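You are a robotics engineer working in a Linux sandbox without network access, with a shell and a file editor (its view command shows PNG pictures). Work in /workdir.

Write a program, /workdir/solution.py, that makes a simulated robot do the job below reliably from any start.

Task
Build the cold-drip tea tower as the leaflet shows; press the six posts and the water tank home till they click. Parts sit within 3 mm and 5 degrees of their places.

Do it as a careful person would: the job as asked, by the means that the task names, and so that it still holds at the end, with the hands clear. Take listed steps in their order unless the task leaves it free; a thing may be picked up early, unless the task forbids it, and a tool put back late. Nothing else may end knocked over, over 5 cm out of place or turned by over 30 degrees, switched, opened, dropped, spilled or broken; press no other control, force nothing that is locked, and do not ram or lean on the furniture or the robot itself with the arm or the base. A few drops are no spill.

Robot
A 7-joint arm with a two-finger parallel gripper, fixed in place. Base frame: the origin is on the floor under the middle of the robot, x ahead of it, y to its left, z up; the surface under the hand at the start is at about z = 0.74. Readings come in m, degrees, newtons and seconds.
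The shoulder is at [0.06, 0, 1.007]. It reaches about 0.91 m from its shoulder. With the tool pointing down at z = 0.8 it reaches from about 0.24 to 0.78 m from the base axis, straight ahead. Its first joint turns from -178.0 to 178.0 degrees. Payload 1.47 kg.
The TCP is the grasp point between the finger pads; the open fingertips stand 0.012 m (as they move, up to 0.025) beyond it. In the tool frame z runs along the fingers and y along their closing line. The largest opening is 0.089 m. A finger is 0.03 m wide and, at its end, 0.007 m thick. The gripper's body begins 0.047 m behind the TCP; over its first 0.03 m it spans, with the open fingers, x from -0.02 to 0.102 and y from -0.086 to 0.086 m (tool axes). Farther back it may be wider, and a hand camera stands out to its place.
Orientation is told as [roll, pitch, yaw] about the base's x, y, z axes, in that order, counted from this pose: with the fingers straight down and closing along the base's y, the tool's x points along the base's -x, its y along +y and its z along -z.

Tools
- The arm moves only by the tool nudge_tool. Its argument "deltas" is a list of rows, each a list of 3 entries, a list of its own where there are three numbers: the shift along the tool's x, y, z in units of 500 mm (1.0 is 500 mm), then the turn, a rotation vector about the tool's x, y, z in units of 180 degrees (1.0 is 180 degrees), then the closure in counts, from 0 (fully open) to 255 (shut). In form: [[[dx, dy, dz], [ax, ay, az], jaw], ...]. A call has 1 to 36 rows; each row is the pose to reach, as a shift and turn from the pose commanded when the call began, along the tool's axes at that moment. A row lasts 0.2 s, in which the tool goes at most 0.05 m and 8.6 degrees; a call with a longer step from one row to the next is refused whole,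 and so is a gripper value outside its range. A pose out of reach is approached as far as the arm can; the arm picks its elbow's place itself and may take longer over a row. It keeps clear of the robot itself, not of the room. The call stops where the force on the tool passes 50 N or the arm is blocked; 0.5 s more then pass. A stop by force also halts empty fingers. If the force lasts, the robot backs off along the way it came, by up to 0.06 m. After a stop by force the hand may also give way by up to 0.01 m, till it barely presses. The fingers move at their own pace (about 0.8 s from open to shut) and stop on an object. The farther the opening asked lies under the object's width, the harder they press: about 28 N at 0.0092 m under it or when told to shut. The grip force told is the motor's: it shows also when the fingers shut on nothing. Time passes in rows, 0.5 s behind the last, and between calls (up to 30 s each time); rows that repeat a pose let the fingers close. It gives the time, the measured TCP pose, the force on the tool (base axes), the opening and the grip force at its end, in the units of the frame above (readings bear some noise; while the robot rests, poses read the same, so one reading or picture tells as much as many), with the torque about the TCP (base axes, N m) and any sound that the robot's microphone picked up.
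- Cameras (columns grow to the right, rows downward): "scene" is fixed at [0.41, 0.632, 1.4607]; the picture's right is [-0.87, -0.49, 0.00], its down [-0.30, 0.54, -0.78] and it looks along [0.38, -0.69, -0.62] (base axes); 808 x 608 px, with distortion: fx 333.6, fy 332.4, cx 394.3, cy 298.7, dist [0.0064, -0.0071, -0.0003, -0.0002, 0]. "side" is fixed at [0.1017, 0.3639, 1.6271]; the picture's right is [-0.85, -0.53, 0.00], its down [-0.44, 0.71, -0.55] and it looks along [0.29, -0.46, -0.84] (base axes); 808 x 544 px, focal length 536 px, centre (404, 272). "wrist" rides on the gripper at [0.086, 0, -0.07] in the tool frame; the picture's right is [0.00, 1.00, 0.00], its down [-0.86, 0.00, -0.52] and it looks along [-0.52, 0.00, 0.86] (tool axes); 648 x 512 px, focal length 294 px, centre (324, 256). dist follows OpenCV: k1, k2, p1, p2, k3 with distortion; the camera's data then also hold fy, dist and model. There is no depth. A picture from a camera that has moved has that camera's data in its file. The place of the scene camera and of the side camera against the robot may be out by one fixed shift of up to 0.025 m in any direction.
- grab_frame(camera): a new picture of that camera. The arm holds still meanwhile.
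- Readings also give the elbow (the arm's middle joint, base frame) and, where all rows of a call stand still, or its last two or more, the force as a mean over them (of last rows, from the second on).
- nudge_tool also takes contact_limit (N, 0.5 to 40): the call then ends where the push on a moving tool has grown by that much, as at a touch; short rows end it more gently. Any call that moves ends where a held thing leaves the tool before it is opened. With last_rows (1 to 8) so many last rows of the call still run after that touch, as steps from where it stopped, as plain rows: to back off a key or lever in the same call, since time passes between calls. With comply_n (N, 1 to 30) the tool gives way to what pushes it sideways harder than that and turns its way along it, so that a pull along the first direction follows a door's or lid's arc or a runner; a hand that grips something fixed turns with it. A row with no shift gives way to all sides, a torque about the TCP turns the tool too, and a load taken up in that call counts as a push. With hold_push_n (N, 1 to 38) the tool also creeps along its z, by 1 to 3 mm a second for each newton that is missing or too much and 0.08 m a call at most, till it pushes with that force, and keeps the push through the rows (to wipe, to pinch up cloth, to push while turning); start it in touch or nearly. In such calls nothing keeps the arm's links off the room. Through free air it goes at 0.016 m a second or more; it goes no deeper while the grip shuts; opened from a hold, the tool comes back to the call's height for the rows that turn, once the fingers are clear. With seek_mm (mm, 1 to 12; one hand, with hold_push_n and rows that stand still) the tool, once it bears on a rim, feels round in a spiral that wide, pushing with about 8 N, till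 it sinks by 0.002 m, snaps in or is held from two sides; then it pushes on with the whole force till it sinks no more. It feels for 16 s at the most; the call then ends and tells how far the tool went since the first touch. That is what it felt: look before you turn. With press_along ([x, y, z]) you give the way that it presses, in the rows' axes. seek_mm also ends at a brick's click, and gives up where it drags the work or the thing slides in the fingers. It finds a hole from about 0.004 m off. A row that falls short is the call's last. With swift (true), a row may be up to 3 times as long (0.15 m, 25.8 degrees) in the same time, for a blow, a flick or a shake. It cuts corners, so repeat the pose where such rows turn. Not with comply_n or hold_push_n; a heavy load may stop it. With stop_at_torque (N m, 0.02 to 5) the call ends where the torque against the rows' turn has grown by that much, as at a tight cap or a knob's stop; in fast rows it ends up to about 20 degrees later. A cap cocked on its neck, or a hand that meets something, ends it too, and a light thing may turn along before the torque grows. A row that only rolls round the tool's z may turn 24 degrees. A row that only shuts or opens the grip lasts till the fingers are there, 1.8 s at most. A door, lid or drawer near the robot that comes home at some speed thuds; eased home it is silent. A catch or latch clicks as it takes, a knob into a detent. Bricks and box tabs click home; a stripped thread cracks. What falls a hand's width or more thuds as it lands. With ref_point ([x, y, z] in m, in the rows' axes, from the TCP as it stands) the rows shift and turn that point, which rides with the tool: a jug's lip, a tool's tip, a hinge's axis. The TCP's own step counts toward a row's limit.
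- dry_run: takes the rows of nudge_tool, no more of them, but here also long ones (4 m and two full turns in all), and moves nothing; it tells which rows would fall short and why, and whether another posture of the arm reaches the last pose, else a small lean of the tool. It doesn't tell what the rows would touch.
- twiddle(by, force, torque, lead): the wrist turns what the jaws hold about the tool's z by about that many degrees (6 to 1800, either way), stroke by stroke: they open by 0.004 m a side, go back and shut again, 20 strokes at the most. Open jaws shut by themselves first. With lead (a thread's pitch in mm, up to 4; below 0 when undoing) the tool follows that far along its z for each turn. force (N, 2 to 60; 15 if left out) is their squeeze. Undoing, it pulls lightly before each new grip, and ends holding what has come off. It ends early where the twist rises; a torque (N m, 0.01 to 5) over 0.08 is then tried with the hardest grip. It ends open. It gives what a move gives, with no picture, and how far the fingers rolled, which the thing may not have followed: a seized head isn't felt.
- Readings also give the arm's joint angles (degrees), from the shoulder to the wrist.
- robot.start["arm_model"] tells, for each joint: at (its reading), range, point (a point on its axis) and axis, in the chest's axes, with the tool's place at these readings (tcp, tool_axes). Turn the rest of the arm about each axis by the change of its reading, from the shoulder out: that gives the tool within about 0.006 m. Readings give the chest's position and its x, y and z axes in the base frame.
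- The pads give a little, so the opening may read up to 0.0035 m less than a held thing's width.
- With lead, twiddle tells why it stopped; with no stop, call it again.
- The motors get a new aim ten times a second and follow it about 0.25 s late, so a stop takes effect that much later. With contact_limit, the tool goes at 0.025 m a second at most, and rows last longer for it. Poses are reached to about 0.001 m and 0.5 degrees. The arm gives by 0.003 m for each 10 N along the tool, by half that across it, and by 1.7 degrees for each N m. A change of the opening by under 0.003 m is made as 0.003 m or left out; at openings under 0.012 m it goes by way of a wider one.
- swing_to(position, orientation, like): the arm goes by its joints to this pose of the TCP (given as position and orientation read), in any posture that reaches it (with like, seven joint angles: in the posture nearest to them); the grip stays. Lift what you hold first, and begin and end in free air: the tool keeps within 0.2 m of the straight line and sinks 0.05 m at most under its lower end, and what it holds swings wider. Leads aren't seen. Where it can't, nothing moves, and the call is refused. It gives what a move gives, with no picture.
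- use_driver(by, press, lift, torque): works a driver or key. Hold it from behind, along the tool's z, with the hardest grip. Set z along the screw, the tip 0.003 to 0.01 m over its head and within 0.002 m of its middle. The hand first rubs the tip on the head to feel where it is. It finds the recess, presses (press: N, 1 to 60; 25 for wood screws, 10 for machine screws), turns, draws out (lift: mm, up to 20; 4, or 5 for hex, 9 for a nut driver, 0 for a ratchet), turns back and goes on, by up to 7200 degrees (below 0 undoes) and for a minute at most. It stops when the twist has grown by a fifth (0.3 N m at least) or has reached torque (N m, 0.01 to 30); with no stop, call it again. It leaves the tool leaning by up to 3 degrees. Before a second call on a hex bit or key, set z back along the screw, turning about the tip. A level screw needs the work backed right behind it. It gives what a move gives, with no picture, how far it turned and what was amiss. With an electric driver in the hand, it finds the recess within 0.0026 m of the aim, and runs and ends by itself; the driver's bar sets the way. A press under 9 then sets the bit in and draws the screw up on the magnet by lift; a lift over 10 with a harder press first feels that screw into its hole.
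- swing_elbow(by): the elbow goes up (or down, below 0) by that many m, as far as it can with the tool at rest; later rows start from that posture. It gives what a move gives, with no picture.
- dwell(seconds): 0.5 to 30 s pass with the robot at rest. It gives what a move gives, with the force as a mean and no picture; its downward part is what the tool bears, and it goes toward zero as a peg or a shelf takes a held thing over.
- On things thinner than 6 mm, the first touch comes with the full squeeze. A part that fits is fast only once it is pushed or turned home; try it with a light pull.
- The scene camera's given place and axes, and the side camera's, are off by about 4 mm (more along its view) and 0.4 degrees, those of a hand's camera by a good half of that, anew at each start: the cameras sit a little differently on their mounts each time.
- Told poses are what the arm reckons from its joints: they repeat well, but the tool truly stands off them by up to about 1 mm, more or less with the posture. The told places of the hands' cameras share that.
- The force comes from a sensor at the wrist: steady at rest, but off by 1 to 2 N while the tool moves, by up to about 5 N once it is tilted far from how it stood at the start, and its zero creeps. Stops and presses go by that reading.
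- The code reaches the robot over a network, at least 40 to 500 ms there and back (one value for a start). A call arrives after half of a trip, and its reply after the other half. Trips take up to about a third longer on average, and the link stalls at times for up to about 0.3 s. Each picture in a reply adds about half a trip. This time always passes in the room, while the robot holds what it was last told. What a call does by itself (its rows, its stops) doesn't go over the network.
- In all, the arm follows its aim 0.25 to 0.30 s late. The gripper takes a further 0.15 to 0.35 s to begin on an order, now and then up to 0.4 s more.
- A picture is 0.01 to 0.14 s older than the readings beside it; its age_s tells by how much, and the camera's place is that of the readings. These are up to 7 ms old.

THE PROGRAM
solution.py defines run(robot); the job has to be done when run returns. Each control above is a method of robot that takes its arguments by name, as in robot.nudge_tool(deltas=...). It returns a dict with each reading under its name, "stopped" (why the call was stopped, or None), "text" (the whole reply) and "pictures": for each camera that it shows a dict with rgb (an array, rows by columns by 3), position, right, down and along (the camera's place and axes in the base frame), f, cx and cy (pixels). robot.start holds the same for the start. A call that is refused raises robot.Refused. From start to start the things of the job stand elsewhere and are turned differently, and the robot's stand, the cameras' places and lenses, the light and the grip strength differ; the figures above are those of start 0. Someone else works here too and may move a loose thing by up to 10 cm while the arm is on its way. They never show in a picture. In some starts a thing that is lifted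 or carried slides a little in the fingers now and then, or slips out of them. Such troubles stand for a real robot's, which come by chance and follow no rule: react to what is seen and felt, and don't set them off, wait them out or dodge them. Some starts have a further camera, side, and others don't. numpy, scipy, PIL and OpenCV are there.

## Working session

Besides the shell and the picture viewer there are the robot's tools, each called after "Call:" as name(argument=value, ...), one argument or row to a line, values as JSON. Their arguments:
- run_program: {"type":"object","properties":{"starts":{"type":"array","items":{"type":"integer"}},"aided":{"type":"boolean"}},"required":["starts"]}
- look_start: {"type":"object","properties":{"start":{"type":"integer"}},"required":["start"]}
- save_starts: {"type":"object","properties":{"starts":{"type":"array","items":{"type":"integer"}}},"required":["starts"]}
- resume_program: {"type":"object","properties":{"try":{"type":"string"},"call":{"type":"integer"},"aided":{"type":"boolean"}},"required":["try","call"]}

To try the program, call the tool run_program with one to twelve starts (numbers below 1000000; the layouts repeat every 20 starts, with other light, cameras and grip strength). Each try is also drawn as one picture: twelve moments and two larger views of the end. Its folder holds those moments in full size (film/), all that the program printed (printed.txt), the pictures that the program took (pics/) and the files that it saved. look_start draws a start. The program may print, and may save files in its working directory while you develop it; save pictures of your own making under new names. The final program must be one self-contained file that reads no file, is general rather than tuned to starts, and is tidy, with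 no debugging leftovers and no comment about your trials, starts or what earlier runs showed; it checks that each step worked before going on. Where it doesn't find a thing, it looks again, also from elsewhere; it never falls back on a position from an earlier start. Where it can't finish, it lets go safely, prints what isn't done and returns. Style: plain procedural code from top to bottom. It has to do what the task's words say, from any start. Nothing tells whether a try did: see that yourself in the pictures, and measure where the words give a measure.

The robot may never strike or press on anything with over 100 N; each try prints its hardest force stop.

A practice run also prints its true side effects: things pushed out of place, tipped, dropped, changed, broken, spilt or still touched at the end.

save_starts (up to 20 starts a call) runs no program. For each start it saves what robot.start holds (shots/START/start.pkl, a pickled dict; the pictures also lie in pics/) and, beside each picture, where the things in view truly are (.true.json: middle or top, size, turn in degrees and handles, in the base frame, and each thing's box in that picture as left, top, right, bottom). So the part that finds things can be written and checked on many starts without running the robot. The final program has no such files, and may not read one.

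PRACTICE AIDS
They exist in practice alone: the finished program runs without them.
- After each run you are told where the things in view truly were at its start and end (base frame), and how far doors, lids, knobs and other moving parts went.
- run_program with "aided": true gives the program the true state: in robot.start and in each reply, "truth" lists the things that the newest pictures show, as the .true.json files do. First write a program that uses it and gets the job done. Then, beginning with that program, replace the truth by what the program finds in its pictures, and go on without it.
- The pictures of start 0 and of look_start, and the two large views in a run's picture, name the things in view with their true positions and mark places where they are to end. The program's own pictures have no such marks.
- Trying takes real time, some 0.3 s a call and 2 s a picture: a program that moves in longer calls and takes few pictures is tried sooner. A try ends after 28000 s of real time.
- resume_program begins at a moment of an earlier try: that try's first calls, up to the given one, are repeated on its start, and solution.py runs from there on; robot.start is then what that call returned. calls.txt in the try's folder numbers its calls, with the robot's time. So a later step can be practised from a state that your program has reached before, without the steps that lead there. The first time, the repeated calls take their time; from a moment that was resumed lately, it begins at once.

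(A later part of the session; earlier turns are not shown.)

```bash
cd /workdir; cat src/a_head.py src/b_arm.py src/g_move.py
```

```text
"""Builds the cold-drip tea tower.

Lengths are in mm, angles in degrees, and poses are 4x4 matrices in the base frame.
"""
import warnings
from contextlib import suppress
from itertools import product
from types import SimpleNamespace

import cv2
import numpy as np
from scipy import ndimage
from scipy.spatial import cKDTree
from scipy.spatial.transform import Rotation

warnings.filterwarnings("ignore", "Gimbal lock")  # any of the equal sets of angles will do

S = SimpleNamespace()  # what is known about the robot and the bench; run() fills it in


class Trouble(Exception):
    """A step did not work as intended."""


# ---------------------------------------------------------------- poses

UP = np.array([0.0, 0.0, 1.0])
HAND_DOWN = np.diag([-1.0, 1.0, -1.0, 1.0])


def pose(at=(0, 0, 0), turn=(0, 0, 0)):
    """Pose(s) from a place and a rotation vector."""
    at, turn = np.broadcast_arrays(np.array(at, float), np.array(turn, float))
    T = np.zeros(at.shape[:-1] + (4, 4))
    T[..., :3, :3] = Rotation.from_rotvec(np.radians(turn).reshape(-1, 3)).as_matrix().reshape(at.shape + (3,))
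    T[..., :3, 3] = at
    T[..., 3, 3] = 1
    return T


def spin(angle):
    return pose(turn=np.multiply.outer(angle, UP))


def pitch(angle):
    return pose(turn=np.multiply.outer(angle, (0, 1, 0)))


def inv(T):
    return np.linalg.inv(T)


def apply(T, points):
    return points @ np.swapaxes(T[..., :3, :3], -1, -2) + T[..., None, :3, 3]


def turn_of(T):
    """Rotation vector(s) of pose(s)."""
    vectors = Rotation.from_matrix(T[..., :3, :3].reshape(-1, 3, 3)).as_rotvec()
    return np.degrees(vectors).reshape(T.shape[:-2] + (3,))


def dot(a, b):
    return np.einsum("...i,...i", a, b)


def norm(vectors):
    return np.sqrt(dot(vectors, vectors))


def unit(vectors):
    return vectors / (norm(vectors)[..., None] + 1e-9)


def angle_between(a, b):
    return np.degrees(np.arccos(np.clip(dot(unit(a), unit(b)), -1, 1)))


def heading(angle):
    """Level unit vector(s)."""
    angle = np.radians(angle)
    return np.stack([np.cos(angle), np.sin(angle), 0 * angle], -1)


def bearing(vectors):
    return np.degrees(np.arctan2(vectors[..., 1], vectors[..., 0]))


# ---------------------------------------------------------------- the arm

WRIST_CAMERA = pose((86, 0, -70.3)) @ pitch(-31.13) @ spin(90)
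FULL_OPENING = 89.0


def learn_arm(start):
    model = start["arm_model"]
    S.zero = np.array(model["at"])
    S.limits = np.array(model["range"]) + (4, -4)
    S.limits[3, 0] = 32  # keeps the elbow bent
    chest = 1000 * np.array(start["chest position"])
    S.pivots = 1000 * np.array(model["point"]) + chest
    S.axes = unit(np.array(model["axis"]))
    S.twists = np.zeros((7, 4, 4))
    S.twists[:, :3, :3] = np.cross(np.eye(3), S.axes[:, None])
    S.twists[:, :3, 3] = np.cross(S.pivots, S.axes)
    S.tool_at_zero = pose(1000 * np.array(model["tcp"]) + chest)
    S.tool_at_zero[:3, :3] = Rotation.from_matrix(np.array(model["tool_axes"]).T).as_matrix()
    S.shoulder = S.pivots[1]


def forward(q):
    """Tool pose, joint places and joint axes for joint angles of any leading shape."""
    angles = np.radians(q - S.zero)[..., None, None]
    turns = np.eye(4) + np.sin(angles) * S.twists + (1 - np.cos(angles)) * (S.twists @ S.twists)
    for j in range(1, 7):
        turns[..., j, :, :] = turns[..., j - 1, :, :] @ turns[..., j, :, :]
    pivots = (turns[..., :3, :3] @ S.pivots[..., None])[..., 0] + turns[..., :3, 3]
    axes = (turns[..., :3, :3] @ S.axes[..., None])[..., 0]
    return turns[..., 6, :, :] @ S.tool_at_zero, pivots, axes


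def solve_from(targets, q):
    """Joint angles near q for each target, and whether they reach it."""
    q = np.array(np.broadcast_to(q, (len(targets), 7)), float)
    ease = np.array([1, 1, 0.3, 1, 1, 1, 1])
    missing = np.arange(len(q))
    for _ in range(40):
        tool, pivots, axes = forward(q[missing])
        turn = np.radians(turn_of(targets[missing] @ inv(tool)))
        error = np.hstack([targets[missing, :3, 3] - tool[:, :3, 3], 300 * turn])
        J = np.concatenate([np.cross(axes, tool[:, None, :3, 3] - pivots), 300 * axes], 2) * ease[:, None]
        step = ease * (J @ np.linalg.solve(np.swapaxes(J, 1, 2) @ J + 100 * np.eye(6), error[..., None]))[..., 0]
        step /= np.maximum(1, np.abs(step).max(1, keepdims=True) / 0.4)
        q[missing] = np.clip(q[missing] + np.degrees(step), *S.limits.T)
        missing = missing[norm(error) > 0.5]
        if not len(missing):
            break
    return q, ~np.isin(np.arange(len(q)), missing)


def strain(q):
    """How awkward a posture is: twisted, stretched out, folded up, or with a straight wrist."""
    twist = (q[..., 2] / 90) ** 2 + (q[..., 4] / 120) ** 2 + (q[..., 6] / 150) ** 6
    elbow = (np.maximum(0, np.abs(q[..., 3] - 100) - 50) / 20) ** 2
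    return twist + elbow + (np.maximum(0, 20 - np.abs(q[..., 5])) / 10) ** 2


def solve(targets):
    """The easiest posture for each target, and its strain (infinite where there is none)."""
    count = len(targets)
    seeds = np.tile([0.0, 10, 0, 100, 0, 60, 0], (3, count, 1))
    seeds[2, :, 5] = -30
    seeds[..., 0] = bearing(targets[:, :3, 3] - 200 * targets[:, :3, 2] - S.shoulder)
    for k, seed in enumerate(seeds):
        roll = bearing((inv(forward(seed)[0]) @ targets)[:, :3, 0])
        seed[:, 6] = np.clip(roll - 360 * np.sign(roll) * (k == 1), -160, 160)
    q, reached = solve_from(np.tile(targets, (3, 1, 1)), seeds.reshape(-1, 7))
    cost = np.where(reached, strain(q), np.inf).reshape(3, count)
    return q.reshape(3, count, 7)[cost.argmin(0), np.arange(count)], cost.min(0)


# ---------------------------------------------------------------- moving and looking

BACK = 55  # from how far the hand comes in


def note(reply):
    """Keeps the readings of a reply, and notices when the held part is gone."""
    S.tool = pose(1000 * np.array(reply["position"]))
    S.tool[:3, :3] = Rotation.from_euler("xyz", reply["orientation"], degrees=True).as_matrix() @ HAND_DOWN[:3, :3]
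    S.q = np.array(reply["joint angles"])
    S.opening = 1000 * reply["opening"]
    S.clicked |= "snap" in str(reply.get("heard"))
    if S.held:
        S.held.pose = S.tool @ S.grip
        if S.opening < max(S.width - 7, S.width / 2):
            give_up_grip()
    return reply


def give_up_grip():
    """The held part has slipped out: draws the hand back, and expects the part where it would have fallen."""
    part = S.held
    part.score = 0.0
    let_go(S.width + 10)
    if norm((part.pose - S.origin)[:2, 3]) < 10:
        part.pose = S.origin
    elif norm((part.pose - S.parts[0].pose)[:2, 3]) > 100:
        part.pose = pose((S.table - surface_of(part)[:, 2].min()) * UP) @ part.pose
    raise Trouble(f"the {part.kind} slipped out of the fingers")


def follow(changes, **options):
    """Takes the tool through poses, told from where it is now; tells why it was stopped, if it was."""
    rows = [[(change[:3, 3] / 500).tolist(), (turn_of(change) / 180).tolist(), S.jaw] for change in changes]
    return note(S.robot.nudge_tool(deltas=rows, **options))["stopped"]


def shares_of(change, step, rest=0):
    """How far a change of pose has got in each row, at no more than step per row and with rows of rest at the end."""
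    count = int(np.clip(np.ceil(max(norm(change[:3, 3]) / step, norm(turn_of(change)) / 5)), 1, 36 - rest))
    return np.minimum(np.arange(1, count + rest + 1) / count, 1)[:, None]


def move(target, step=30.0, rest=0, **options):
    """Moves the tool in a straight line."""
    change = inv(S.tool) @ target
    shares = shares_of(change, step, rest)
    return follow(pose(shares * change[:3, 3], shares * turn_of(change)), **options)


def set_jaw(opening):
    S.jaw = int(np.clip(255 * (1 - opening / FULL_OPENING), 0, 255))
    move(S.tool, rest=1)


def let_go(opening):
    """Opens the hand and draws it back."""
    S.held = None
    set_jaw(opening)
    move(S.tool @ pose(-BACK * UP), step=12)


def push(force, **options):
    """Pushes straight down with a force."""
    way = (-UP @ S.tool[:3, :3]).tolist()
    return move(S.tool, rest=5, hold_push_n=force, press_along=way, **options)


def settle(target):
    """Corrects what the arm fell short of the target."""
    for _ in range(4):
        off = inv(S.tool) @ target
        if norm(off[:3, 3]) < 0.35 and norm(turn_of(off)) < 0.25:
            break
        move(S.tool @ pose(0.7 * off[:3, 3], 0.7 * turn_of(off)))


def approach(target, way, stages, limit=6):
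    """Feels its way to the target from the given distances along a direction; tells whether it touched something."""
    for distance in stages:
        stage = pose(distance * way) @ target
        if move(stage, step=max(1.5, norm(stage[:3, 3] - S.tool[:3, 3]) / 5), contact_limit=limit):
            return True
    return False


def swing(q, halvings=3):
    """Moves the joints straight to q, in shorter swings where a long one is refused."""
    target = forward(q)[0]
    angles = Rotation.from_matrix((target @ HAND_DOWN)[:3, :3]).as_euler("xyz", degrees=True)
    try:
        reply = S.robot.swing_to(position=(target[:3, 3] / 1000).tolist(), orientation=angles.tolist(), like=q.tolist())
    except S.robot.Refused:
        if not halvings:
            raise
        swing((S.q + q) / 2, halvings - 1)
        return swing(q, halvings - 1)
    if note(reply)["stopped"]:
        raise Trouble("the arm was stopped on its way")


def carry_to(q):
    """Like swing, but at a gentle pace, unless the wrist gets too straight for that."""
    postures = S.q + shares_of(inv(S.tool) @ forward(q)[0], 20) * (q - S.q)
    if np.abs(postures[:, 5]).min() > 15:
        with suppress(S.robot.Refused):
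            if follow(inv(S.tool) @ forward(postures)[0]):
                raise Trouble("the arm was stopped on its way")
            if np.abs(S.q - q).max() < 8:
                return
    swing(q)


def split(corners, step):
    """Postures along a path through the joint space, about step degrees apart."""
    postures = []
    for start, end in zip(corners, corners[1:]):
        count = int(np.ceil(np.abs((end - start) / (1, 1, 1, 1, 1.5, 1.5, 3)).max() / step))
        postures += list(np.linspace(start, end, count + 1)[1:])
    return np.array(postures or corners[-1:])


def at_level(q, level):
    """The posture with the tool moved up or down to a level, and drawn in as far as that takes."""
    tool = forward(q)[0]
    inwards = -heading(bearing(tool[:3, 3] - S.shoulder))
    postures, reached = solve_from(pose((level - tool[2, 3]) * UP + np.arange(0, 300, 40)[:, None] * inwards) @ tool, q)
    return postures[reached.argmax()]


def raised(q, level):
    return q if forward(q)[0][2, 3] > level - 20 else at_level(q, level)


def sidestep(q):
    """The posture a little to that side where there is most room to go up."""
    tools = pose(60 * heading(np.arange(0.0, 360, 30)) + 15 * UP) @ forward(q)[0]
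    postures, reached = solve_from(tools, q)
    column = pose(np.array([0, 50, 100])[:, None, None] * UP) @ tools
    costs = hand_cost(column, S.opening, others_than(S.held), 25, S.held).sum(0)
    return postures[(costs + 3 * BLOCKED * ~reached).argmin()]


def ways_between(start, end):
    """Postures to go by: across at some level, by way of an easy posture, or across low and only then up."""
    levels = S.table + np.arange(105, 480, 45)
    starts, ends = ([raised(q, level) for level in levels] for q in (start, end))
    middle = np.array([(start[0] + end[0]) / 2, -15, 0, 85, 0, 85, (start[6] + end[6]) / 2])
    ways = [*zip(starts, ends)] + [(starts[k], middle, ends[k]) for k in (1, 4, 7)]
    length = norm((forward(end)[0] - forward(start)[0])[:2, 3])
    if S.held and length > 250:
        near = end + (start - end) * 190 / length
        ways += [(starts[k], at_level(near, levels[k]), raised(near, levels[high]), ends[high])
                 for k in range(3) for high in range(k + 1, 7, 2)]
    return ways


def path_cost(path):
    """Cost of a path for its length, its height, and for coming nearer to things than it must at its ends."""
    postures, parts = split([S.q, *path], 2), others_than(S.held)
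    tools = forward(postures)[0]
    from_ends = np.minimum(norm(tools[:, :3, 3] - tools[0, :3, 3]), norm(tools[:, :3, 3] - tools[-1, :3, 3]))
    margins = np.minimum(from_ends / 5, 15)[:, None]
    crowded = hand_cost(tools, S.opening, parts, margins, S.held) + arm_cost(postures, parts)
    unavoidable = np.maximum(np.minimum.accumulate(crowded), np.minimum.accumulate(crowded[::-1])[::-1])
    height = (tools[:, 2, 3].mean() - S.table) / (100 if S.held else 400)
    return (crowded - unavoidable).max() + 2 * (crowded > BLOCKED).sum() + len(postures) / 100 + height


def paths_to(goal):
    """Paths to a posture with their costs, the best first; in a tight spot they begin or end with a sidestep."""
    options = []
    for start, end in product((S.q, sidestep(S.q)), (goal, sidestep(goal))):
        paths = [split([S.q, start, *way, end, goal], 40) for way in ways_between(start, end)]
        options = sorted([*options, *zip(map(path_cost, paths), paths)], key=lambda option: option[0])
        if options[0][0] < 8:
            break
    return options


def travel(goal):
    """Takes the arm through free air to a posture, by the best way that the robot accepts."""
    for choice in range(3):
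        cost, path = paths_to(goal)[choice]
        if cost > BLOCKED / 2:
            break
        with suppress(S.robot.Refused):
            for posture in path:
                (carry_to if S.held else swing)(posture)
            return
    raise Trouble("there is no free way for the arm")


def snap():
    """A view from the hand's camera, once the arm has come to rest."""
    note(S.robot.dwell(seconds=0.5))
    return make_view(S.robot.grab_frame(camera="wrist")["pictures"]["wrist"], S.opening)


def survey():
    """Views of the whole bench, from two rings of places above it; other places after each failure."""
    shift = (0, 8, -8, 4, -4)[S.failures % 5]
    inner = [(side + shift, 480, 450, 15) for side in np.linspace(-85, 105, 9)]
    outer = [(side + shift, 670, 420, 31) for side in np.linspace(-75, 95, 8)]
    views = []
    for side, radius, height, tilt in inner + outer[::-1] if S.q[0] < 10 else inner[::-1] + outer:
        camera = pose((*S.shoulder[:2], S.table + height) + radius * heading(side))
        q, cost = solve((camera @ spin(side + 180) @ pitch(tilt) @ HAND_DOWN @ pose(-WRIST_CAMERA[:3, 3]))[None])
        if cost[0] + hand_cost(forward(q)[0], S.opening, S.parts, 20)[0] < BLOCKED:
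            try:
                travel(q[0])
            except Trouble:
                continue
            views.append(snap())
    return views


def look_at(point, parts, count=2, distance=220):
    """Close views of a point, from different sides and past the given parts."""
    turns = (spin(np.arange(0.0, 360, 15))[:, None] @ pitch(np.arange(-30.0, 76, 15))).reshape(-1, 4, 4) @ HAND_DOWN
    sight = pitch(-20)[:3, 2]
    turns = np.vstack([turns @ pose(-far * sight - WRIST_CAMERA[:3, 3]) for far in (distance, distance + 70)])
    tools, rays = pose(point) @ turns, turns[:, :3, :3] @ sight
    q, costs = solve(tools)
    costs += ((angle_between(rays, -UP) - 32) / 20) ** 2 + norm(turns[:, :3, 3]) / 70
    costs += 3 * sight_cost(tools, point, parts)
    costs += hand_cost(tools, S.opening, others_than(S.held), 20, S.held) + arm_cost(q, others_than(S.held))
    views = []
    for _ in range(count + 3):
        best = (costs + np.abs((q - S.q) / (1, 1, 1, 1, 1, 1, 3)).max(1) / 100).argmin()
        if len(views) == count or costs[best] > BLOCKED:
            break
        try:
            travel(q[best])
            views.append(snap())
        except Trouble:
            costs[best] = np.inf
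        costs += 4 * np.maximum(0, 1 - angle_between(rays, rays[best]) / 55)
    return views
```

```bash
cd /workdir; cat src/h_locate.py src/f_room.py
```

```text
# ---------------------------------------------------------------- keeping track of the parts

SEARCH_ORDER = ("large shelf", "small shelf", "lid", *["thick post"] * 3, *["thin post"] * 3, "infuser", "nozzle",
                "tank", "dish", "amber glass", "carafe")
SURE = 0.56  # a score that nothing but the right part gets


def is_good(part):
    """Whether a part's score will do. Less will do for glass, and once looking again has not helped."""
    return part.score > (0.3 if part.kind in CLEAR else 0.41) - 0.03 * (S.failures > 3)


def tower():
    """The foot and what has been built on it."""
    return [part for part in S.parts if part.place is not None]


def set_tower(foot_pose):
    for part in tower():
        part.pose = foot_pose @ part.place


def inspect(part, radius=130):
    """Takes a close look where the part should be and updates its pose and score; gives the views."""
    others, before = others_than(part), middle_of(part)
    views = look_at(before, others, distance=max(220, 3.2 * part.shape.radius))
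    rate(part, views, others)
    for any_way in (False, True):
        if views and (part.score < (0.6, SURE)[any_way] or S.failures and not any_way):
            for found in search(part.kind, views, others, before, 40 if is_good(part) else radius, any_way)[:1]:
                if found.score > part.score + 0.02:
                    part.pose, part.score = found.pose, found.score
    return views


def find(kind, views):
    """A part of a kind that the views show and that is not known yet, if any; doubts are settled by a close look."""
    guesses, best = [], None
    for guess in search(kind, views, S.parts, S.shoulder, REACH):
        if len(guesses) < 4 and guess.score > (best.score if best else 0.2) and not overlaps(guess, guesses):
            guesses.append(guess)
            if guess.score < SURE:
                inspect(guess, 50)
            best = max(filter(is_good, guesses), key=lambda part: part.score, default=None)
    return best


def find_foot(views):
    """Finds the foot exactly, and with it the bench's height and how the camera sits on the hand."""
    foot = find("foot", views)
    if not foot:
        raise Trouble("the foot is not to be found")
    views = look_at(middle_of(foot), [], 4, 270) + best_views(views, middle_of(foot), foot.shape.radius, 6)
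    for spreads in ((6, 4, 3, 2), (2, 1.4, 1, 0.7, 0.7)):
        fit = refine([foot], views, foot.pose, (8, 8, 8, 0.01, 0.01, 5), spreads, mount_play=np.repeat([3, 0.5], 3))
    if fit < 0.4:
        raise Trouble("the foot cannot be made out")
    foot.place, S.table = np.eye(4), foot.pose[2, 3]
    S.parts.append(foot)


def fit_tower(views, starts, spreads):
    """Fits the tower to the views from the best of some poses of the foot, rather the first; tells how well."""
    foot, fits = S.parts[0], []
    for start in starts:
        set_tower(pose((S.table - start[2, 3]) * UP) @ levelled(start, start[:3, 3]))
        fit = refine(tower(), views, foot.pose, (5, 5, 0.3, 0.01, 0.01, 4), spreads)
        fits.append((fit - 0.02 * bool(fits), foot.pose))
    fit, best = max(fits, key=lambda fit: fit[0])
    set_tower(best)
    return fit


def find_tower():
    """Finds the tower again after it has been moved; a part that has been knocked off it counts as loose again."""
    foot = S.parts[0]
    for _ in range(3):
        views = look_at(middle_of(foot), tower()[1:], 3, 330)
        guesses = search("foot", views, [], middle_of(foot), 130)[:2]
        fit_tower(views, [guess.pose for guess in (foot, *guesses)], (3, 2))
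        fit_tower(views, foot.pose @ spin(np.arange(0.0, 360, 8)), (4, 2))
        if fit_tower(views, [foot.pose], (3, 2, 1.4, 1)) > 0.42:
            break
    else:
        raise Trouble("the tower cannot be made out")
    for part in tower()[1:]:
        copy = make_part(part.kind, part.pose)
        fit = refine([copy], views, part.pose, np.repeat([0.7, 0.01], 3), (2, 1), others_than(part))
        if 0 < fit < 0.3 and not part.step.clicks:
            part.place, part.step, part.score = None, None, 0.0
            raise Trouble(f"the {part.kind} has come off the tower")


def take_stock():
    """Maps the bench, and finds all parts that are not known or no longer where they were."""
    set_jaw(14)
    views = survey()
    learn_green(views)
    map_clutter(views, tower())
    if S.parts:
        find_tower()
    else:
        find_foot(views)
    for part in others_than(*tower()):
        rate(part, views, others_than(part))
    S.parts = [part for part in S.parts if part.place is not None or is_good(part)]
    wanted = list(SEARCH_ORDER)
    for part in S.parts[1:]:
        wanted.remove(part.kind)
    for kind in wanted:
        S.parts += filter(None, [find(kind, views)])
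    map_clutter(views, S.parts)
    S.in_doubt = False


def likely_slides(view, edges, pads, swings):
    """The slides and turns between the pads that bring edges onto those in the view, and how likely each is as such."""
    slides, turns = np.mgrid[-18:19, :1, -20:17].reshape(3, -1).T, np.arange(-40.0, 41, 2)
    changes = pads @ pose(slides) @ pitch(turns)[:, None] @ inv(pads)
    sideways = np.abs(slides[:, 0]) + np.abs(turns)[:, None]
    odds = 1.08 + 0.018 * (sideways + 0.3 * np.abs(slides[:, 2])) + (0 if swings else np.minimum(0.08 * sideways, 0.22))
    image, layers = edge_likeness(view, 1), layers_of(view, edges[:, 0], edges[:, 0] + edges[:, 1])
    scores = odds ** -0.4
    for row, some in zip(scores, changes):
        columns, rows = np.int32(project(view, apply(some, edges[:, 0]))[0].T + 0.5)
        row *= image[layers[:, None], rows.clip(0, image.shape[1] - 1), columns.clip(0, image.shape[2] - 1)].mean(0)
    scores *= scores == ndimage.maximum_filter(scores.reshape(len(turns), 37, 37), 3).reshape(scores.shape)
    best = np.unravel_index(np.argsort(-scores, None)[:12], scores.shape)
    return zip(changes[best], 1 / odds[best])


def check_grip(view):
    """Updates how the held part sits in the fingers, and tells whether that could be made out.

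    A part that hangs straight has little cause to move but down.
    """
    part, start = S.held, view.tool @ S.grip
    swings = part.kind in SHELVES or tilt_of(S.origin) > 10
    pads = view.tool @ pose((fingertip(S.width) - 8) * UP) @ pitch(bearing(view.tool[2, [2, 0]]))
    play = (0.3, 0.3, 0.3, 0.1, 0.3, 0.1) if swings else (0.15, 0.3, 0.7, 0.1, 0.1, 0.1)
    part.pose = start
    edges, fits = visible_edges(view, [part], tower()), []
    if len(edges) < 20:
        return True
    for change, chance in [(np.eye(4), 1), *likely_slides(view, edges[:120], pads, swings)]:
        part.pose = change @ start
        fit = refine([part], [view], pads, play, (3, 2, 1.4, 1), tower())
        shown = len(visible_edges(view, [part], tower())) / len(edges)
        fits.append((fit * chance * min(1, shown / 0.85) ** 0.5, fit, part.pose))
    _, fit, part.pose = max(fits, key=lambda fit: fit[0])
    if part.kind == "nozzle":
        refine([part], [view], part.pose, (0.01, 0.01, 0.01, 0.01, 0.01, 4))
    S.grip = inv(view.tool) @ part.pose
    return fit > (0.27 if part.kind in CLEAR else 0.35)


def check_tower(view, step, loose):
    """Updates the tower's pose from a view, going by what takes the step's part; tells whether it is in place."""
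    foot, before = S.parts[0], S.parts[0].pose
    fit = refine(tower(), [view], foot.pose, (2, 2, 0.2, 0.01, 0.01, 1), (5, 3, 2, 1.4, 1), [loose])
    if fit < 0.35:
        set_tower(before)
        return False
    bases = [part for part in tower() if part.kind == step.base]
    screens = [part for part in tower() if part.kind != step.base] + [loose]
    turn = 0.01 if step.base not in (*HOLES, "thick post", "thin post") else 0.3
    refine(bases, [view], foot.pose, (0.5, 0.5, 0.1, 0.01, 0.01, turn), (2, 1.4, 1), screens)
    moved = bases[0].pose @ inv(bases[0].place)
    set_tower(pose((S.table - moved[2, 3]) * UP) @ levelled(moved, moved[:3, 3]))
    return True


def towards_axis(view, loose):
    """A shift towards the foot's axis, within the play of a joint, so that the plays do not add up."""
    lower = [part for part in tower() if part.kind in ("foot", "thick post")]
    copies = [make_part(part.kind, part.pose) for part in lower]
    screens = [part for part in tower() if part.kind not in ("foot", "thick post")] + [loose]
    fit = refine(copies, [view], lower[0].pose, (1.5, 1.5, 0.01, 0.01, 0.01, 0.3), (2, 1.4, 1, 0.7), screens)
    off = (copies[0].pose - lower[0].pose)[:3, 3]
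    return unit(off) * min(norm(off), 0.8) * (fit > 0.45)


# ---------------------------------------------------------------- free space

CELL, LEVELS = 8, 42
MAST = np.array([-100.0, 190.0])  # the upright of the robot's own stand
BLOCKED = 100  # costs from here on mean that something would be touched


def map_clutter(views, parts):
    """Maps what else stands on the bench: space is free where the bench or one of the parts shows behind it."""
    spots = bench_spots(S.shoulder, 2 * (REACH + 100) // CELL, CELL)
    heights = np.full(spots.shape[:2], LEVELS)
    bare = np.minimum(*(distance_to(parts, spots + height * UP, 20.0) for height in (8, 28))) < 14
    for view in views:
        free = cv2.erode(np.uint8(likeness(view, "bench") > 100), np.ones((3, 3)))
        bare |= pick_pixels(free, project(view, spots)[0]) > 0
        for part in parts:
            pixels, depths = project(view, surface_of(part))
            for pixel, depth in zip(pixels[depths > 100].astype(int).tolist(), depths[depths > 100]):
                cv2.circle(free, pixel, int(5 * view.focal / depth + 2), 1, -1)
        free *= view.open
        for level in range(LEVELS):
            left = heights > level
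            clear = pick_pixels(free, project(view, spots[left] + level * CELL * UP)[0])
            heights[left] = np.where(clear, level, heights[left])
    heights = ndimage.grey_opening(np.maximum(heights, 2 * ~bare), 2)
    bench = ndimage.binary_opening(heights == 0, iterations=3)
    middle = len(heights) / 2
    on_the_way = [middle + share * (np.indices(heights.shape) - middle) for share in np.arange(0.2, 1, 0.04)]
    beyond_edge = np.any([bench[tuple(cells.astype(int))] for cells in on_the_way], 0)
    solid = np.arange(LEVELS + 10) < (heights * beyond_edge)[..., None]
    S.clutter = CELL * (ndimage.distance_transform_edt(~solid) - ndimage.distance_transform_edt(solid) - 0.5)
    S.spots, S.room = spots, CELL * ndimage.distance_transform_edt(heights == 0)


def clutter_distance(points):
    if S.clutter is None:
        return np.full(points.shape[:-1], np.inf)
    cells = np.clip(np.round((points - S.spots[0, 0]) / CELL).astype(int), 0, np.array(S.clutter.shape) - 1)
    return S.clutter[cells[..., 0], cells[..., 1], cells[..., 2]]


def crowding(points, radii, parts):
    """Cost of sets of balls for coming near the bench, the robot's stand, the clutter, past bumps and the parts."""
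    def gap_cost(distances):
        gap = np.clip((distances - radii).min(-1), 0, 30)
        return (6 - gap / 5) / (gap + 2) + BLOCKED * (gap < 0.5)

    column = norm(points[..., :2] - S.shoulder[:2]) - 75 + 10 * np.maximum(0, points[..., 2] - S.shoulder[2] - 100)
    cost = gap_cost(np.minimum(column, norm(points[..., :2] - MAST) - 50))
    cost += np.interp((points[..., 2] - radii).min(-1) - S.table, (0.4, 0.5, 3), (BLOCKED, 6, 0))
    cost += np.minimum(15 - (clutter_distance(points) - radii).min(-1), 60).clip(0) ** 2 / 60
    for bumps in S.bumps:
        cost += 25 * ((bumps.query(points, distance_upper_bound=np.max(radii) + 1)[0] - radii).min(-1) < 1)
    for part in parts:
        cost += gap_cost(distance_to([part], points, np.max(radii) + 30.0))
    return cost


def arm_cost(q, parts):
    """Cost of postures for how near the forearm and the wrist come to things."""
    _, pivots, axes = forward(q)
    elbow, wrist, flange = pivots[..., 3, :], pivots[..., 5, :], pivots[..., 6, :]
    points = [elbow, wrist, (wrist + flange) / 2] + [wrist - back * axes[..., 4, :] for back in (70, 140, 210, 280)]
    return crowding(np.stack(points, -2), np.array([70, 60, 55, 52, 52, 52, 55]), parts)


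def hand_cost(tools, opening, parts, margin=0, held=None):
    """Cost of tool poses for how near the hand, and a held part, come to things."""
    balls = hand_balls(opening)
    if held:
        balls = np.vstack([balls, np.insert(apply(S.grip, held.shape.faces[:200, 0]), 3, 1, axis=1)])
    return crowding(apply(tools, balls[..., :3]), balls[..., 3] + margin, parts)


def others_than(*some):
    return [part for part in S.parts if not any(part is one for one in some)]


def sight_cost(tools, point, parts):
    """1 for each tool pose from which the parts hide a point from the hand's camera, else 0."""
    rays = unit((tools @ WRIST_CAMERA)[:, None, :3, 3] - point)
    screens = [part for part in parts if part.kind not in CLEAR]
    return 1.0 * (distance_to(screens, point + np.arange(8, 200, 4)[:, None] * rays).min(1) < 1)
```

```bash
cd /workdir; cat src/c_shapes.py src/d_sight.py; cat build.sh
```

```text
# ---------------------------------------------------------------- the parts' shapes

# Turned parts: corners (radius, height) from the bottom up and back to the axis,
# and one letter per stretch between them for what it is made of.
SKINS = dict(o="oak", w="walnut", b="brass", a="amber", s="steel", u="blue", k="cork", h="white", d="dark", g="glass")
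OUTLINES = {
    "foot": ([(0, 0), (86, 0), (86, 22), (27.4, 22), (27.4, 15), (0, 15)], "ooooo"),
    "carafe": ([(0, 0), (26.5, 0), (26.5, 45), (19.7, 61.5), (19.8, 72), (21, 78), (0, 78)], "gggkg-"),
    "thick post": ([(0, 0), (5.2, 0), (6, 3), (6, 10.2), (10.1, 10.2), (10.35, 13), (10.35, 105), (10.1, 108.2),
                    (3.4, 108.3), (3.4, 118.3), (1.8, 122), (0, 122)], "ooowwwwwbbb"),
    "thin post": ([(0, 0), (3.7, 0), (4.5, 3), (4.5, 10.2), (7.1, 10.2), (7.35, 13), (7.35, 89), (7.1, 92.2),
                   (3.4, 92.3), (3.4, 102.3), (1.8, 106), (0, 106)], "ooowwwwwbbb"),
    "amber glass": ([(0, 0), (13.8, 0), (13.8, 22.4), (26, 22.4), (26, 70), (23.2, 70), (23.2, 26.4), (11.6, 26),
                     (0, 26)], "-aaaaaa-"),
    "infuser": ([(0, 0), (22.5, 0), (22.5, 35), (27, 35), (27, 47), (24.5, 47), (24.3, 38), (20.4, 38), (20.4, 3),
                 (0, 3)], "sssssssss"),
    "dish": ([(0, 0), (2.5, 0), (23.7, 0), (23.7, 7.5), (26.9, 7.5), (26.8, 16.8), (2.5, 8), (0, 8)], "duuuuud"),
    "nozzle": ([(0, 0), (3, 0), (7, 9), (7, 21), (14.9, 21), (14.9, 42), (8.35, 42), (8.35, 28), (0, 28)], "bbbbbbbb"),
    "tank": ([(0, 0), (7.9, 0), (7.9, 12.5), (29, 21.8), (29.2, 63.8), (29.2, 70), (26.2, 70), (26.2, 23.2),
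              (0, 14)], "ggggh---"),
    "lid": ([(0, 0), (25.3, 0), (25.3, 7.5), (29.4, 7.5), (29.4, 11.3), (7.3, 13), (8.8, 24.5), (7.5, 27), (0, 27)],
            "wwwwwbbb"),
    "knob": ([(0, 21), (4.7, 21), (4.7, 27), (0, 27)], "ddd"),
}
KNOB_POSE = pose((0, 0, 27)) @ pitch(90)  # on the nozzle
# Shelves: radius of the hub, and distance to the middle of an arm's round end.
SHELVES = {"large shelf": (33, 70), "small shelf": (26, 47)}
SHELF_HEIGHT, ARM_RADIUS = 15.0, 14.0
# Holes: distance from the axis, radius and the heights at which they show.
HOLES = {
    "foot": [(68, 6.35, [22])],
    "large shelf": [(0, 14.85, [0, 15]), (46, 4.8, [15]), (68, 4.2, [0, 15])],
    "small shelf": [(0, 7.85, [0, 15]), (46, 4.25, [0, 15])],
}
CLEAR = ("carafe", "tank")
KEYED = (*HOLES, "nozzle")  # the parts that are not alike all round
FIELD_STEP, FIELD_MARGIN = 0.25, 25


def revolve(rows, count):
    """Copies of samples (each a few vectors) spread round the z axis."""
    rows = np.array(rows, float)
    turns = spin(np.arange(count) * 360 / count)[:, None, :3, :3]
    return (rows @ np.swapaxes(turns, -1, -2)).reshape(-1, *rows.shape[1:])


def lathe(corners, skins):
    """Samples and distance function of a turned piece.

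    An edge sample is a point, the edge's direction and the normals of the two faces that meet there;
    only where the surface is smooth, and shows as an outline, are these two nearly equal.
    A face sample is a point, its normal, and comes with a skin.
    """
    corners = np.insert(np.array(corners, float), 1, 0, axis=1)
    ways = unit(np.diff(corners, axis=0))
    normals = np.cross((0, 1, 0), ways)
    edges, faces, face_skins = [], [], []
    for k, skin in enumerate(skins):
        start, end = corners[k:k + 2]
        if k and (skin != skins[k - 1] or ways[k] @ ways[k - 1] < 0.9):
            count = 48 if skins[k - 1:k + 1].count("d") == 1 else int(np.clip(1.6 * start[0], 12, 72))
            edges.append(revolve([[start, (0, 1, 0), normals[k - 1], normals[k] / 2]], count))
        count = int(np.ceil(norm(end - start) / 4))
        for point in start + (end - start) * (np.arange(count)[:, None] + 0.5) / count:
            if skin != "-":
                faces.append(revolve([[point, normals[k]]], int(np.ceil(1.5 * point[0])) + 2))
                face_skins += [skin] * len(faces[-1])
                if abs(ways[k, 2]) > 0.3:
                    sides = apply(spin(np.array([2.5, -2.5])), normals[k:k + 1])[:, 0]
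                    edges.append(revolve([[point, ways[k], *sides]], 72))
    low = -corners[:, 0].max() - FIELD_MARGIN, -FIELD_MARGIN
    size = np.array([-2 * low[0], corners[:, 2].max() + 2 * FIELD_MARGIN]) / FIELD_STEP
    section = np.vstack([corners[:, ::2], corners[::-1, ::2] * (-1, 1)])
    solid = np.zeros(size[::-1].astype(int), np.uint8)
    cv2.fillPoly(solid, [np.int32(np.round((section - low) / FIELD_STEP))], 1)
    field = cv2.distanceTransform(1 - solid, cv2.DIST_L2, 0) - cv2.distanceTransform(solid, cv2.DIST_L2, 0)

    def distance(points):
        cells = (np.stack([norm(points[..., :2]), points[..., 2]], -1) - low) / FIELD_STEP
        inner = np.clip(cells, 0, size - 2)
        return FIELD_STEP * (pick_pixels(field, inner) + norm(cells - inner))

    return np.vstack(edges), np.vstack(faces), face_skins, distance


def shelf(hub, reach):
    """Samples and distance function of a three-armed shelf."""
    def flat_distance(points):
        radius = np.hypot(points[..., 0], points[..., 1])
        arm = radius[..., None] * heading((bearing(points) + 60) % 120 - 60)
        return np.minimum(radius - hub, np.hypot(np.maximum(arm[..., 0] - reach, 0), arm[..., 1]) - ARM_RADIUS)

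    def distance(points):
        both = np.stack([flat_distance(points), np.abs(points[..., 2] - SHELF_HEIGHT / 2) - SHELF_HEIGHT / 2], -1)
        return norm(np.maximum(both, 0)) + np.minimum(both.max(-1), 0)

    rim = [(hub * way, way) for way in heading(np.arange(4.0, 120, 8))]
    rim += [((reach, 0, 0) + ARM_RADIUS * way, way) for way in heading(np.arange(-90.0, 91, 18))]
    rim += [((x, side * ARM_RADIUS, 0), (0, side, 0)) for x in range(reach - 4, 0, -4) for side in (1, -1)]
    rim = revolve(rim, 3)
    points, out = rim[flat_distance(rim[:, 0]) > -0.01].transpose(1, 0, 2)
    grid = np.mgrid[-90:90:4, -90:90:4, :1].reshape(3, -1).T
    grid = grid[flat_distance(grid) < -1]
    edges, faces = [], []
    for height, way in ((0, -UP), (SHELF_HEIGHT, UP)):
        edges.append(np.stack([points + height * UP, np.cross(UP, out), out, way + 0 * out], 1))
        faces.append(np.stack([grid + height * UP, way + 0 * grid], 1))
        faces.append(np.stack([points + height * UP - 2 * way, out], 1))
    faces = np.vstack(faces)
    return np.vstack(edges), faces, ["o"] * len(faces), distance


def make_shape(kind):
    edges, faces, skins, distance = shelf(*SHELVES[kind]) if kind in SHELVES else lathe(*OUTLINES[kind])
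    skins = np.array(skins)
    for offset, radius, heights in HOLES.get(kind, []):
        for height in heights:
            ring = revolve([[(radius, 0, height), (0, 1, 0), UP if height else -UP, (-1, 0, 0)]], 24)
            ring[:, 0, 0] += offset
            edges = np.vstack([edges, revolve(ring, 3 if offset else 1)])
        for way in heading(np.array([0.0, 120, 240])):
            skins[norm((faces[:, 0] - offset * way)[:, :2]) < radius] = "d" if offset else "g"
    if kind == "nozzle":
        knob_edges, knob_faces, knob_skins, knob_distance = lathe(*OUTLINES["knob"])
        body_distance = distance
        edges = np.vstack([edges, carry(KNOB_POSE, knob_edges)])
        faces = np.vstack([faces, carry(KNOB_POSE, knob_faces)])
        skins = np.append(skins, knob_skins)

        def distance(points):
            return np.minimum(body_distance(points), knob_distance(apply(inv(KNOB_POSE), points)))

    middle = UP * faces[:, 0, 2].mean()
    chance = np.random.default_rng(0)
    order = chance.permutation(len(faces))
    return SimpleNamespace(edges=chance.permutation(edges), faces=faces[order], distance=distance, middle=middle,
                           skins=np.array([list(SKINS).index(s) for s in skins[order]]),
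                           radius=norm(edges[:, 0] - middle).max())


def carry(T, samples):
    """Samples (a point and some directions each) moved by a pose."""
    moved = samples @ T[:3, :3].T
    moved[:, 0] += T[:3, 3]
    return moved


SHAPES = {kind: make_shape(kind) for kind in (*OUTLINES, *SHELVES)}


def make_part(kind, T):
    """A part. Once it is built in, place is its pose in the foot's frame, and step the one that put it there."""
    return SimpleNamespace(kind=kind, shape=SHAPES[kind], pose=T, place=None, step=None, score=0.0)


def middle_of(part):
    return apply(part.pose, part.shape.middle[None])[0]


def surface_of(part, count=None):
    return apply(part.pose, part.shape.faces[:count, 0])


def distance_to(parts, points, limit=5.0):
    """Distance from points to the nearest of the parts, up to a limit."""
    nearest = np.full(points.shape[:-1], limit)
    for part in parts:
        near = norm(points - middle_of(part)) < part.shape.radius + limit
        if near.any():
            nearest[near] = np.minimum(nearest[near], part.shape.distance(apply(inv(part.pose), points[near])))
    return nearest


def fingertip(opening):
    """How far the fingertips stand beyond the TCP."""
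    return np.sqrt(55.0 ** 2 - (opening / 2 - 9.0) ** 2) - 30.0


def hand_balls(opening):
    """The hand as balls (x, y, z, radius) in the tool frame, for one opening or for each of several."""
    if np.ndim(opening):
        openings, which = np.unique(opening, return_inverse=True)
        return np.array([hand_balls(one) for one in openings])[which]
    y, z = opening / 2, fingertip(opening)
    half = [(x, y + out, z - back, 2) for x in np.linspace(-13, 13, 5) for out in (2, 5.5) for back in (2, 7)]
    half += [(x, y + out, z - back, 4) for x in (-11, -4, 4, 11) for out in (4, 12) for back in (13, 21, 29, 37, 45)]
    half += [(0, y + 11, z - 52, 12), (0, y + 21, z - 61, 12), (0, y + 32, z - 72, 12)]
    half += [(0, (y + 30) / 2, (z - 110) / 2, 12), (97, 9, -82, 19)]
    half += [(3.5, out, height, 24) for out in (10, 30) for height in (-68, -95, -125)]
    whole = [(-42, 0, -100, 24), (55, 0, -110, 12), (75, 0, -98, 12)]
    whole += [(0, 0, -165, 40), (0, -38, -168, 18), (0, 0, -205, 40)]
    return np.vstack([half, np.multiply(half, (1, -1, 1, 1)), whole])


# ---------------------------------------------------------------- pictures and fitting

def make_view(picture, opening):
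    """What the fitting needs of a wrist picture."""
    told = pose(1000 * np.array(picture["position"]))
    told[:3, :3] = Rotation.from_matrix(np.transpose([picture[k] for k in ("right", "down", "along")])).as_matrix()
    image = cv2.GaussianBlur(picture["rgb"].astype(np.float32), (0, 0), 0.7)
    level = 32 * (cv2.GaussianBlur(image.mean(2), (0, 0), 5)[..., None] + 40)
    across, down = cv2.Scharr(image, -1, 1, 0) / level, cv2.Scharr(image, -1, 0, 1) / level
    slopes = np.dstack([(across ** 2 - down ** 2).sum(2), (2 * across * down).sum(2)])
    view = SimpleNamespace(told=told, tool=told @ inv(WRIST_CAMERA), image=np.float16(image), slopes=slopes, kept={},
                           focal=picture["f"], centre=np.array([picture["cx"], picture["cy"]]) - 0.5,
                           open=np.pad(np.ones_like(picture["rgb"][4:-4, 4:-4, 0]), 4))
    view.grain = np.median(np.sqrt(norm(slopes)))
    balls = hand_balls(opening)
    pixels, depths = project(view, apply(view.tool, balls[:, :3]))
    for pixel, depth, radius in zip(pixels, depths, balls[:, 3]):
        if depth > 2 * radius:
            cv2.circle(view.open, tuple(int(c) for c in pixel), int(view.focal * (radius + 1) / depth), 0, -1)
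    return view


def camera_of(view):
    return view.told @ S.mount_error


def project(view, points):
    """Pixels and depths of points."""
    camera = camera_of(view)
    local = (points - camera[:3, 3]) @ camera[:3, :3]
    depths = local[..., 2]
    return view.centre + view.focal * local[..., :2] / np.maximum(depths, 1)[..., None], depths


def pick_pixels(image, pixels):
    """The image's values at pixels; beyond its border, those at the border."""
    column = np.clip(pixels[..., 0] + 0.5, 0, image.shape[1] - 1).astype(int)
    return image[np.clip(pixels[..., 1] + 0.5, 0, image.shape[0] - 1).astype(int), column]


def in_sight(view, points):
    """Which points lie in the picture and clear of the hand."""
    pixels, depths = project(view, points)
    return (depths > 20) & (pick_pixels(view.open, pixels) > 0)


def unhidden(view, points, screens):
    """Which points the camera sees past the given parts."""
    rays = unit(camera_of(view)[:3, 3] - points)
    steps = np.cumsum(np.linspace(1.5, 11, 36))
    screens = [part for part in screens if part.kind not in CLEAR]
    gaps = distance_to(screens, points[:, None] + steps[:, None] * rays[:, None]).min(1)
    return in_sight(view, points) & (gaps > -0.6)


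def eye_in(poses, view):
    """The camera's place in the frame of each pose."""
    return (inv(poses) @ camera_of(view))[..., :3, 3]


def facing_edges(view, kind, poses):
    """Which of a part's edge samples are on its outline, or on a side that faces the camera."""
    points, _, one, other = SHAPES[kind].edges.transpose(1, 0, 2)
    first, second = (eye_in(poses, view) @ normals.T > dot(points, normals) for normals in (one, other))
    return np.where(dot(one, other) > 0.995, first != second, first | second | (kind in CLEAR))


def visible_edges(view, parts, screens):
    """Points and directions of the parts' edges and outlines that show in the view."""
    edges = np.vstack([carry(part.pose, part.shape.edges[facing_edges(view, part.kind, part.pose), :2])
                       for part in parts])
    return edges[unhidden(view, edges[:, 0], parts + screens)]


def match_edges(view, edges, spread):
    """For each edge sample: the pixel offset of the likeliest edge in the picture, its weight (0 to 1),
    and how the sample's own offset grows as it shifts in the room."""
    pixels, depths = project(view, edges[:, 0])
    along = unit(project(view, edges[:, 0] + 0.1 * edges[:, 1])[0] - pixels)
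    normal = along[:, ::-1] * (1, -1)
    steps = np.arange(-2 * spread - 1, 2 * spread + 1.1, 0.5)
    line = np.float32(pixels[:, None] + steps[:, None] * normal[:, None])
    slopes = cv2.remap(view.slopes, line, None, cv2.INTER_CUBIC)
    double = np.stack([normal[:, 0] ** 2 - normal[:, 1] ** 2, 2 * normal[:, 0] * normal[:, 1]], -1)
    strength = np.sqrt(np.maximum(dot(slopes, double[:, None]), 0))
    before, peak, after = strength[:, :-2], strength[:, 1:-1], strength[:, 2:]
    offsets = steps[1:-1] + 0.25 * (before - after) / np.minimum(before - 2 * peak + after, -1e-9)
    weights = (peak > np.maximum(before, after)) * peak ** 2 / (peak ** 2 + (3 * view.grain) ** 2)
    weights = weights * np.exp(-0.5 * (offsets / spread) ** 2)
    best = np.arange(len(edges)), (weights * peak ** 0.5).argmax(1)
    pull = np.column_stack([view.focal * normal, -dot(normal, pixels - view.centre)]) / depths[:, None]
    return np.where(weights[best] > 0, offsets[best], 0), weights[best], pull @ camera_of(view)[:3, :3].T


def levers(frame, points, pull):
    """How the offsets grow with a shift along, and a turn about, each of the frame's axes."""
    return np.hstack([pull @ frame[:3, :3], np.radians(np.cross(points - frame[:3, 3], pull)) @ frame[:3, :3]])


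def refine(parts, views, frame, play, spreads=(3, 2, 1.4, 1, 0.7), screens=(), mount_play=1e-4):
    """Moves the parts as one till their edges lie on those in the views, and tells how well they do (0 to 1).

    play says how far they may be off along and about the frame's axes, mount_play the same for the camera's mount.
    """
    stiffness = 1 / np.append(play, mount_play * np.ones(6)) ** 2
    total, fit = np.zeros(12), 0.0
    for spread in spreads:
        shown = [(view, visible_edges(view, parts, list(screens))) for view in views]
        shown = [(view, edges) for view, edges in shown if len(edges)]
        if sum(len(edges) for _, edges in shown) < 15:
            return 0.0
        for _ in range(2):
            rows, offsets, weights = [], [], []
            for view, edges in shown:
                offset, weight, pull = match_edges(view, edges, spread)
                rows.append(np.hstack([levers(frame, edges[:, 0], pull), -levers(camera_of(view), edges[:, 0], pull)]))
                offsets.append(offset)
                weights.append(weight)
            rows, offsets, weights = np.vstack(rows), np.hstack(offsets), np.hstack(weights)
            weighted = rows.T * weights / spread ** 2
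            step = np.linalg.solve(weighted @ rows + np.diag(stiffness), weighted @ offsets - stiffness * total)
            total += step
            shift = frame @ pose(step[:3], step[3:6]) @ inv(frame)
            S.mount_error = S.mount_error @ pose(step[6:9], step[9:])
            for part in parts:
                part.pose = shift @ part.pose
            shown = [(view, carry(shift, edges)) for view, edges in shown]
            fit = weights.mean()
    return fit
cd /workdir; cat src/[a-w]_*.py $1 > solution.py; python -m pyflakes solution.py 2>/dev/null; python -c "exec(open('solution.py').read())"
```

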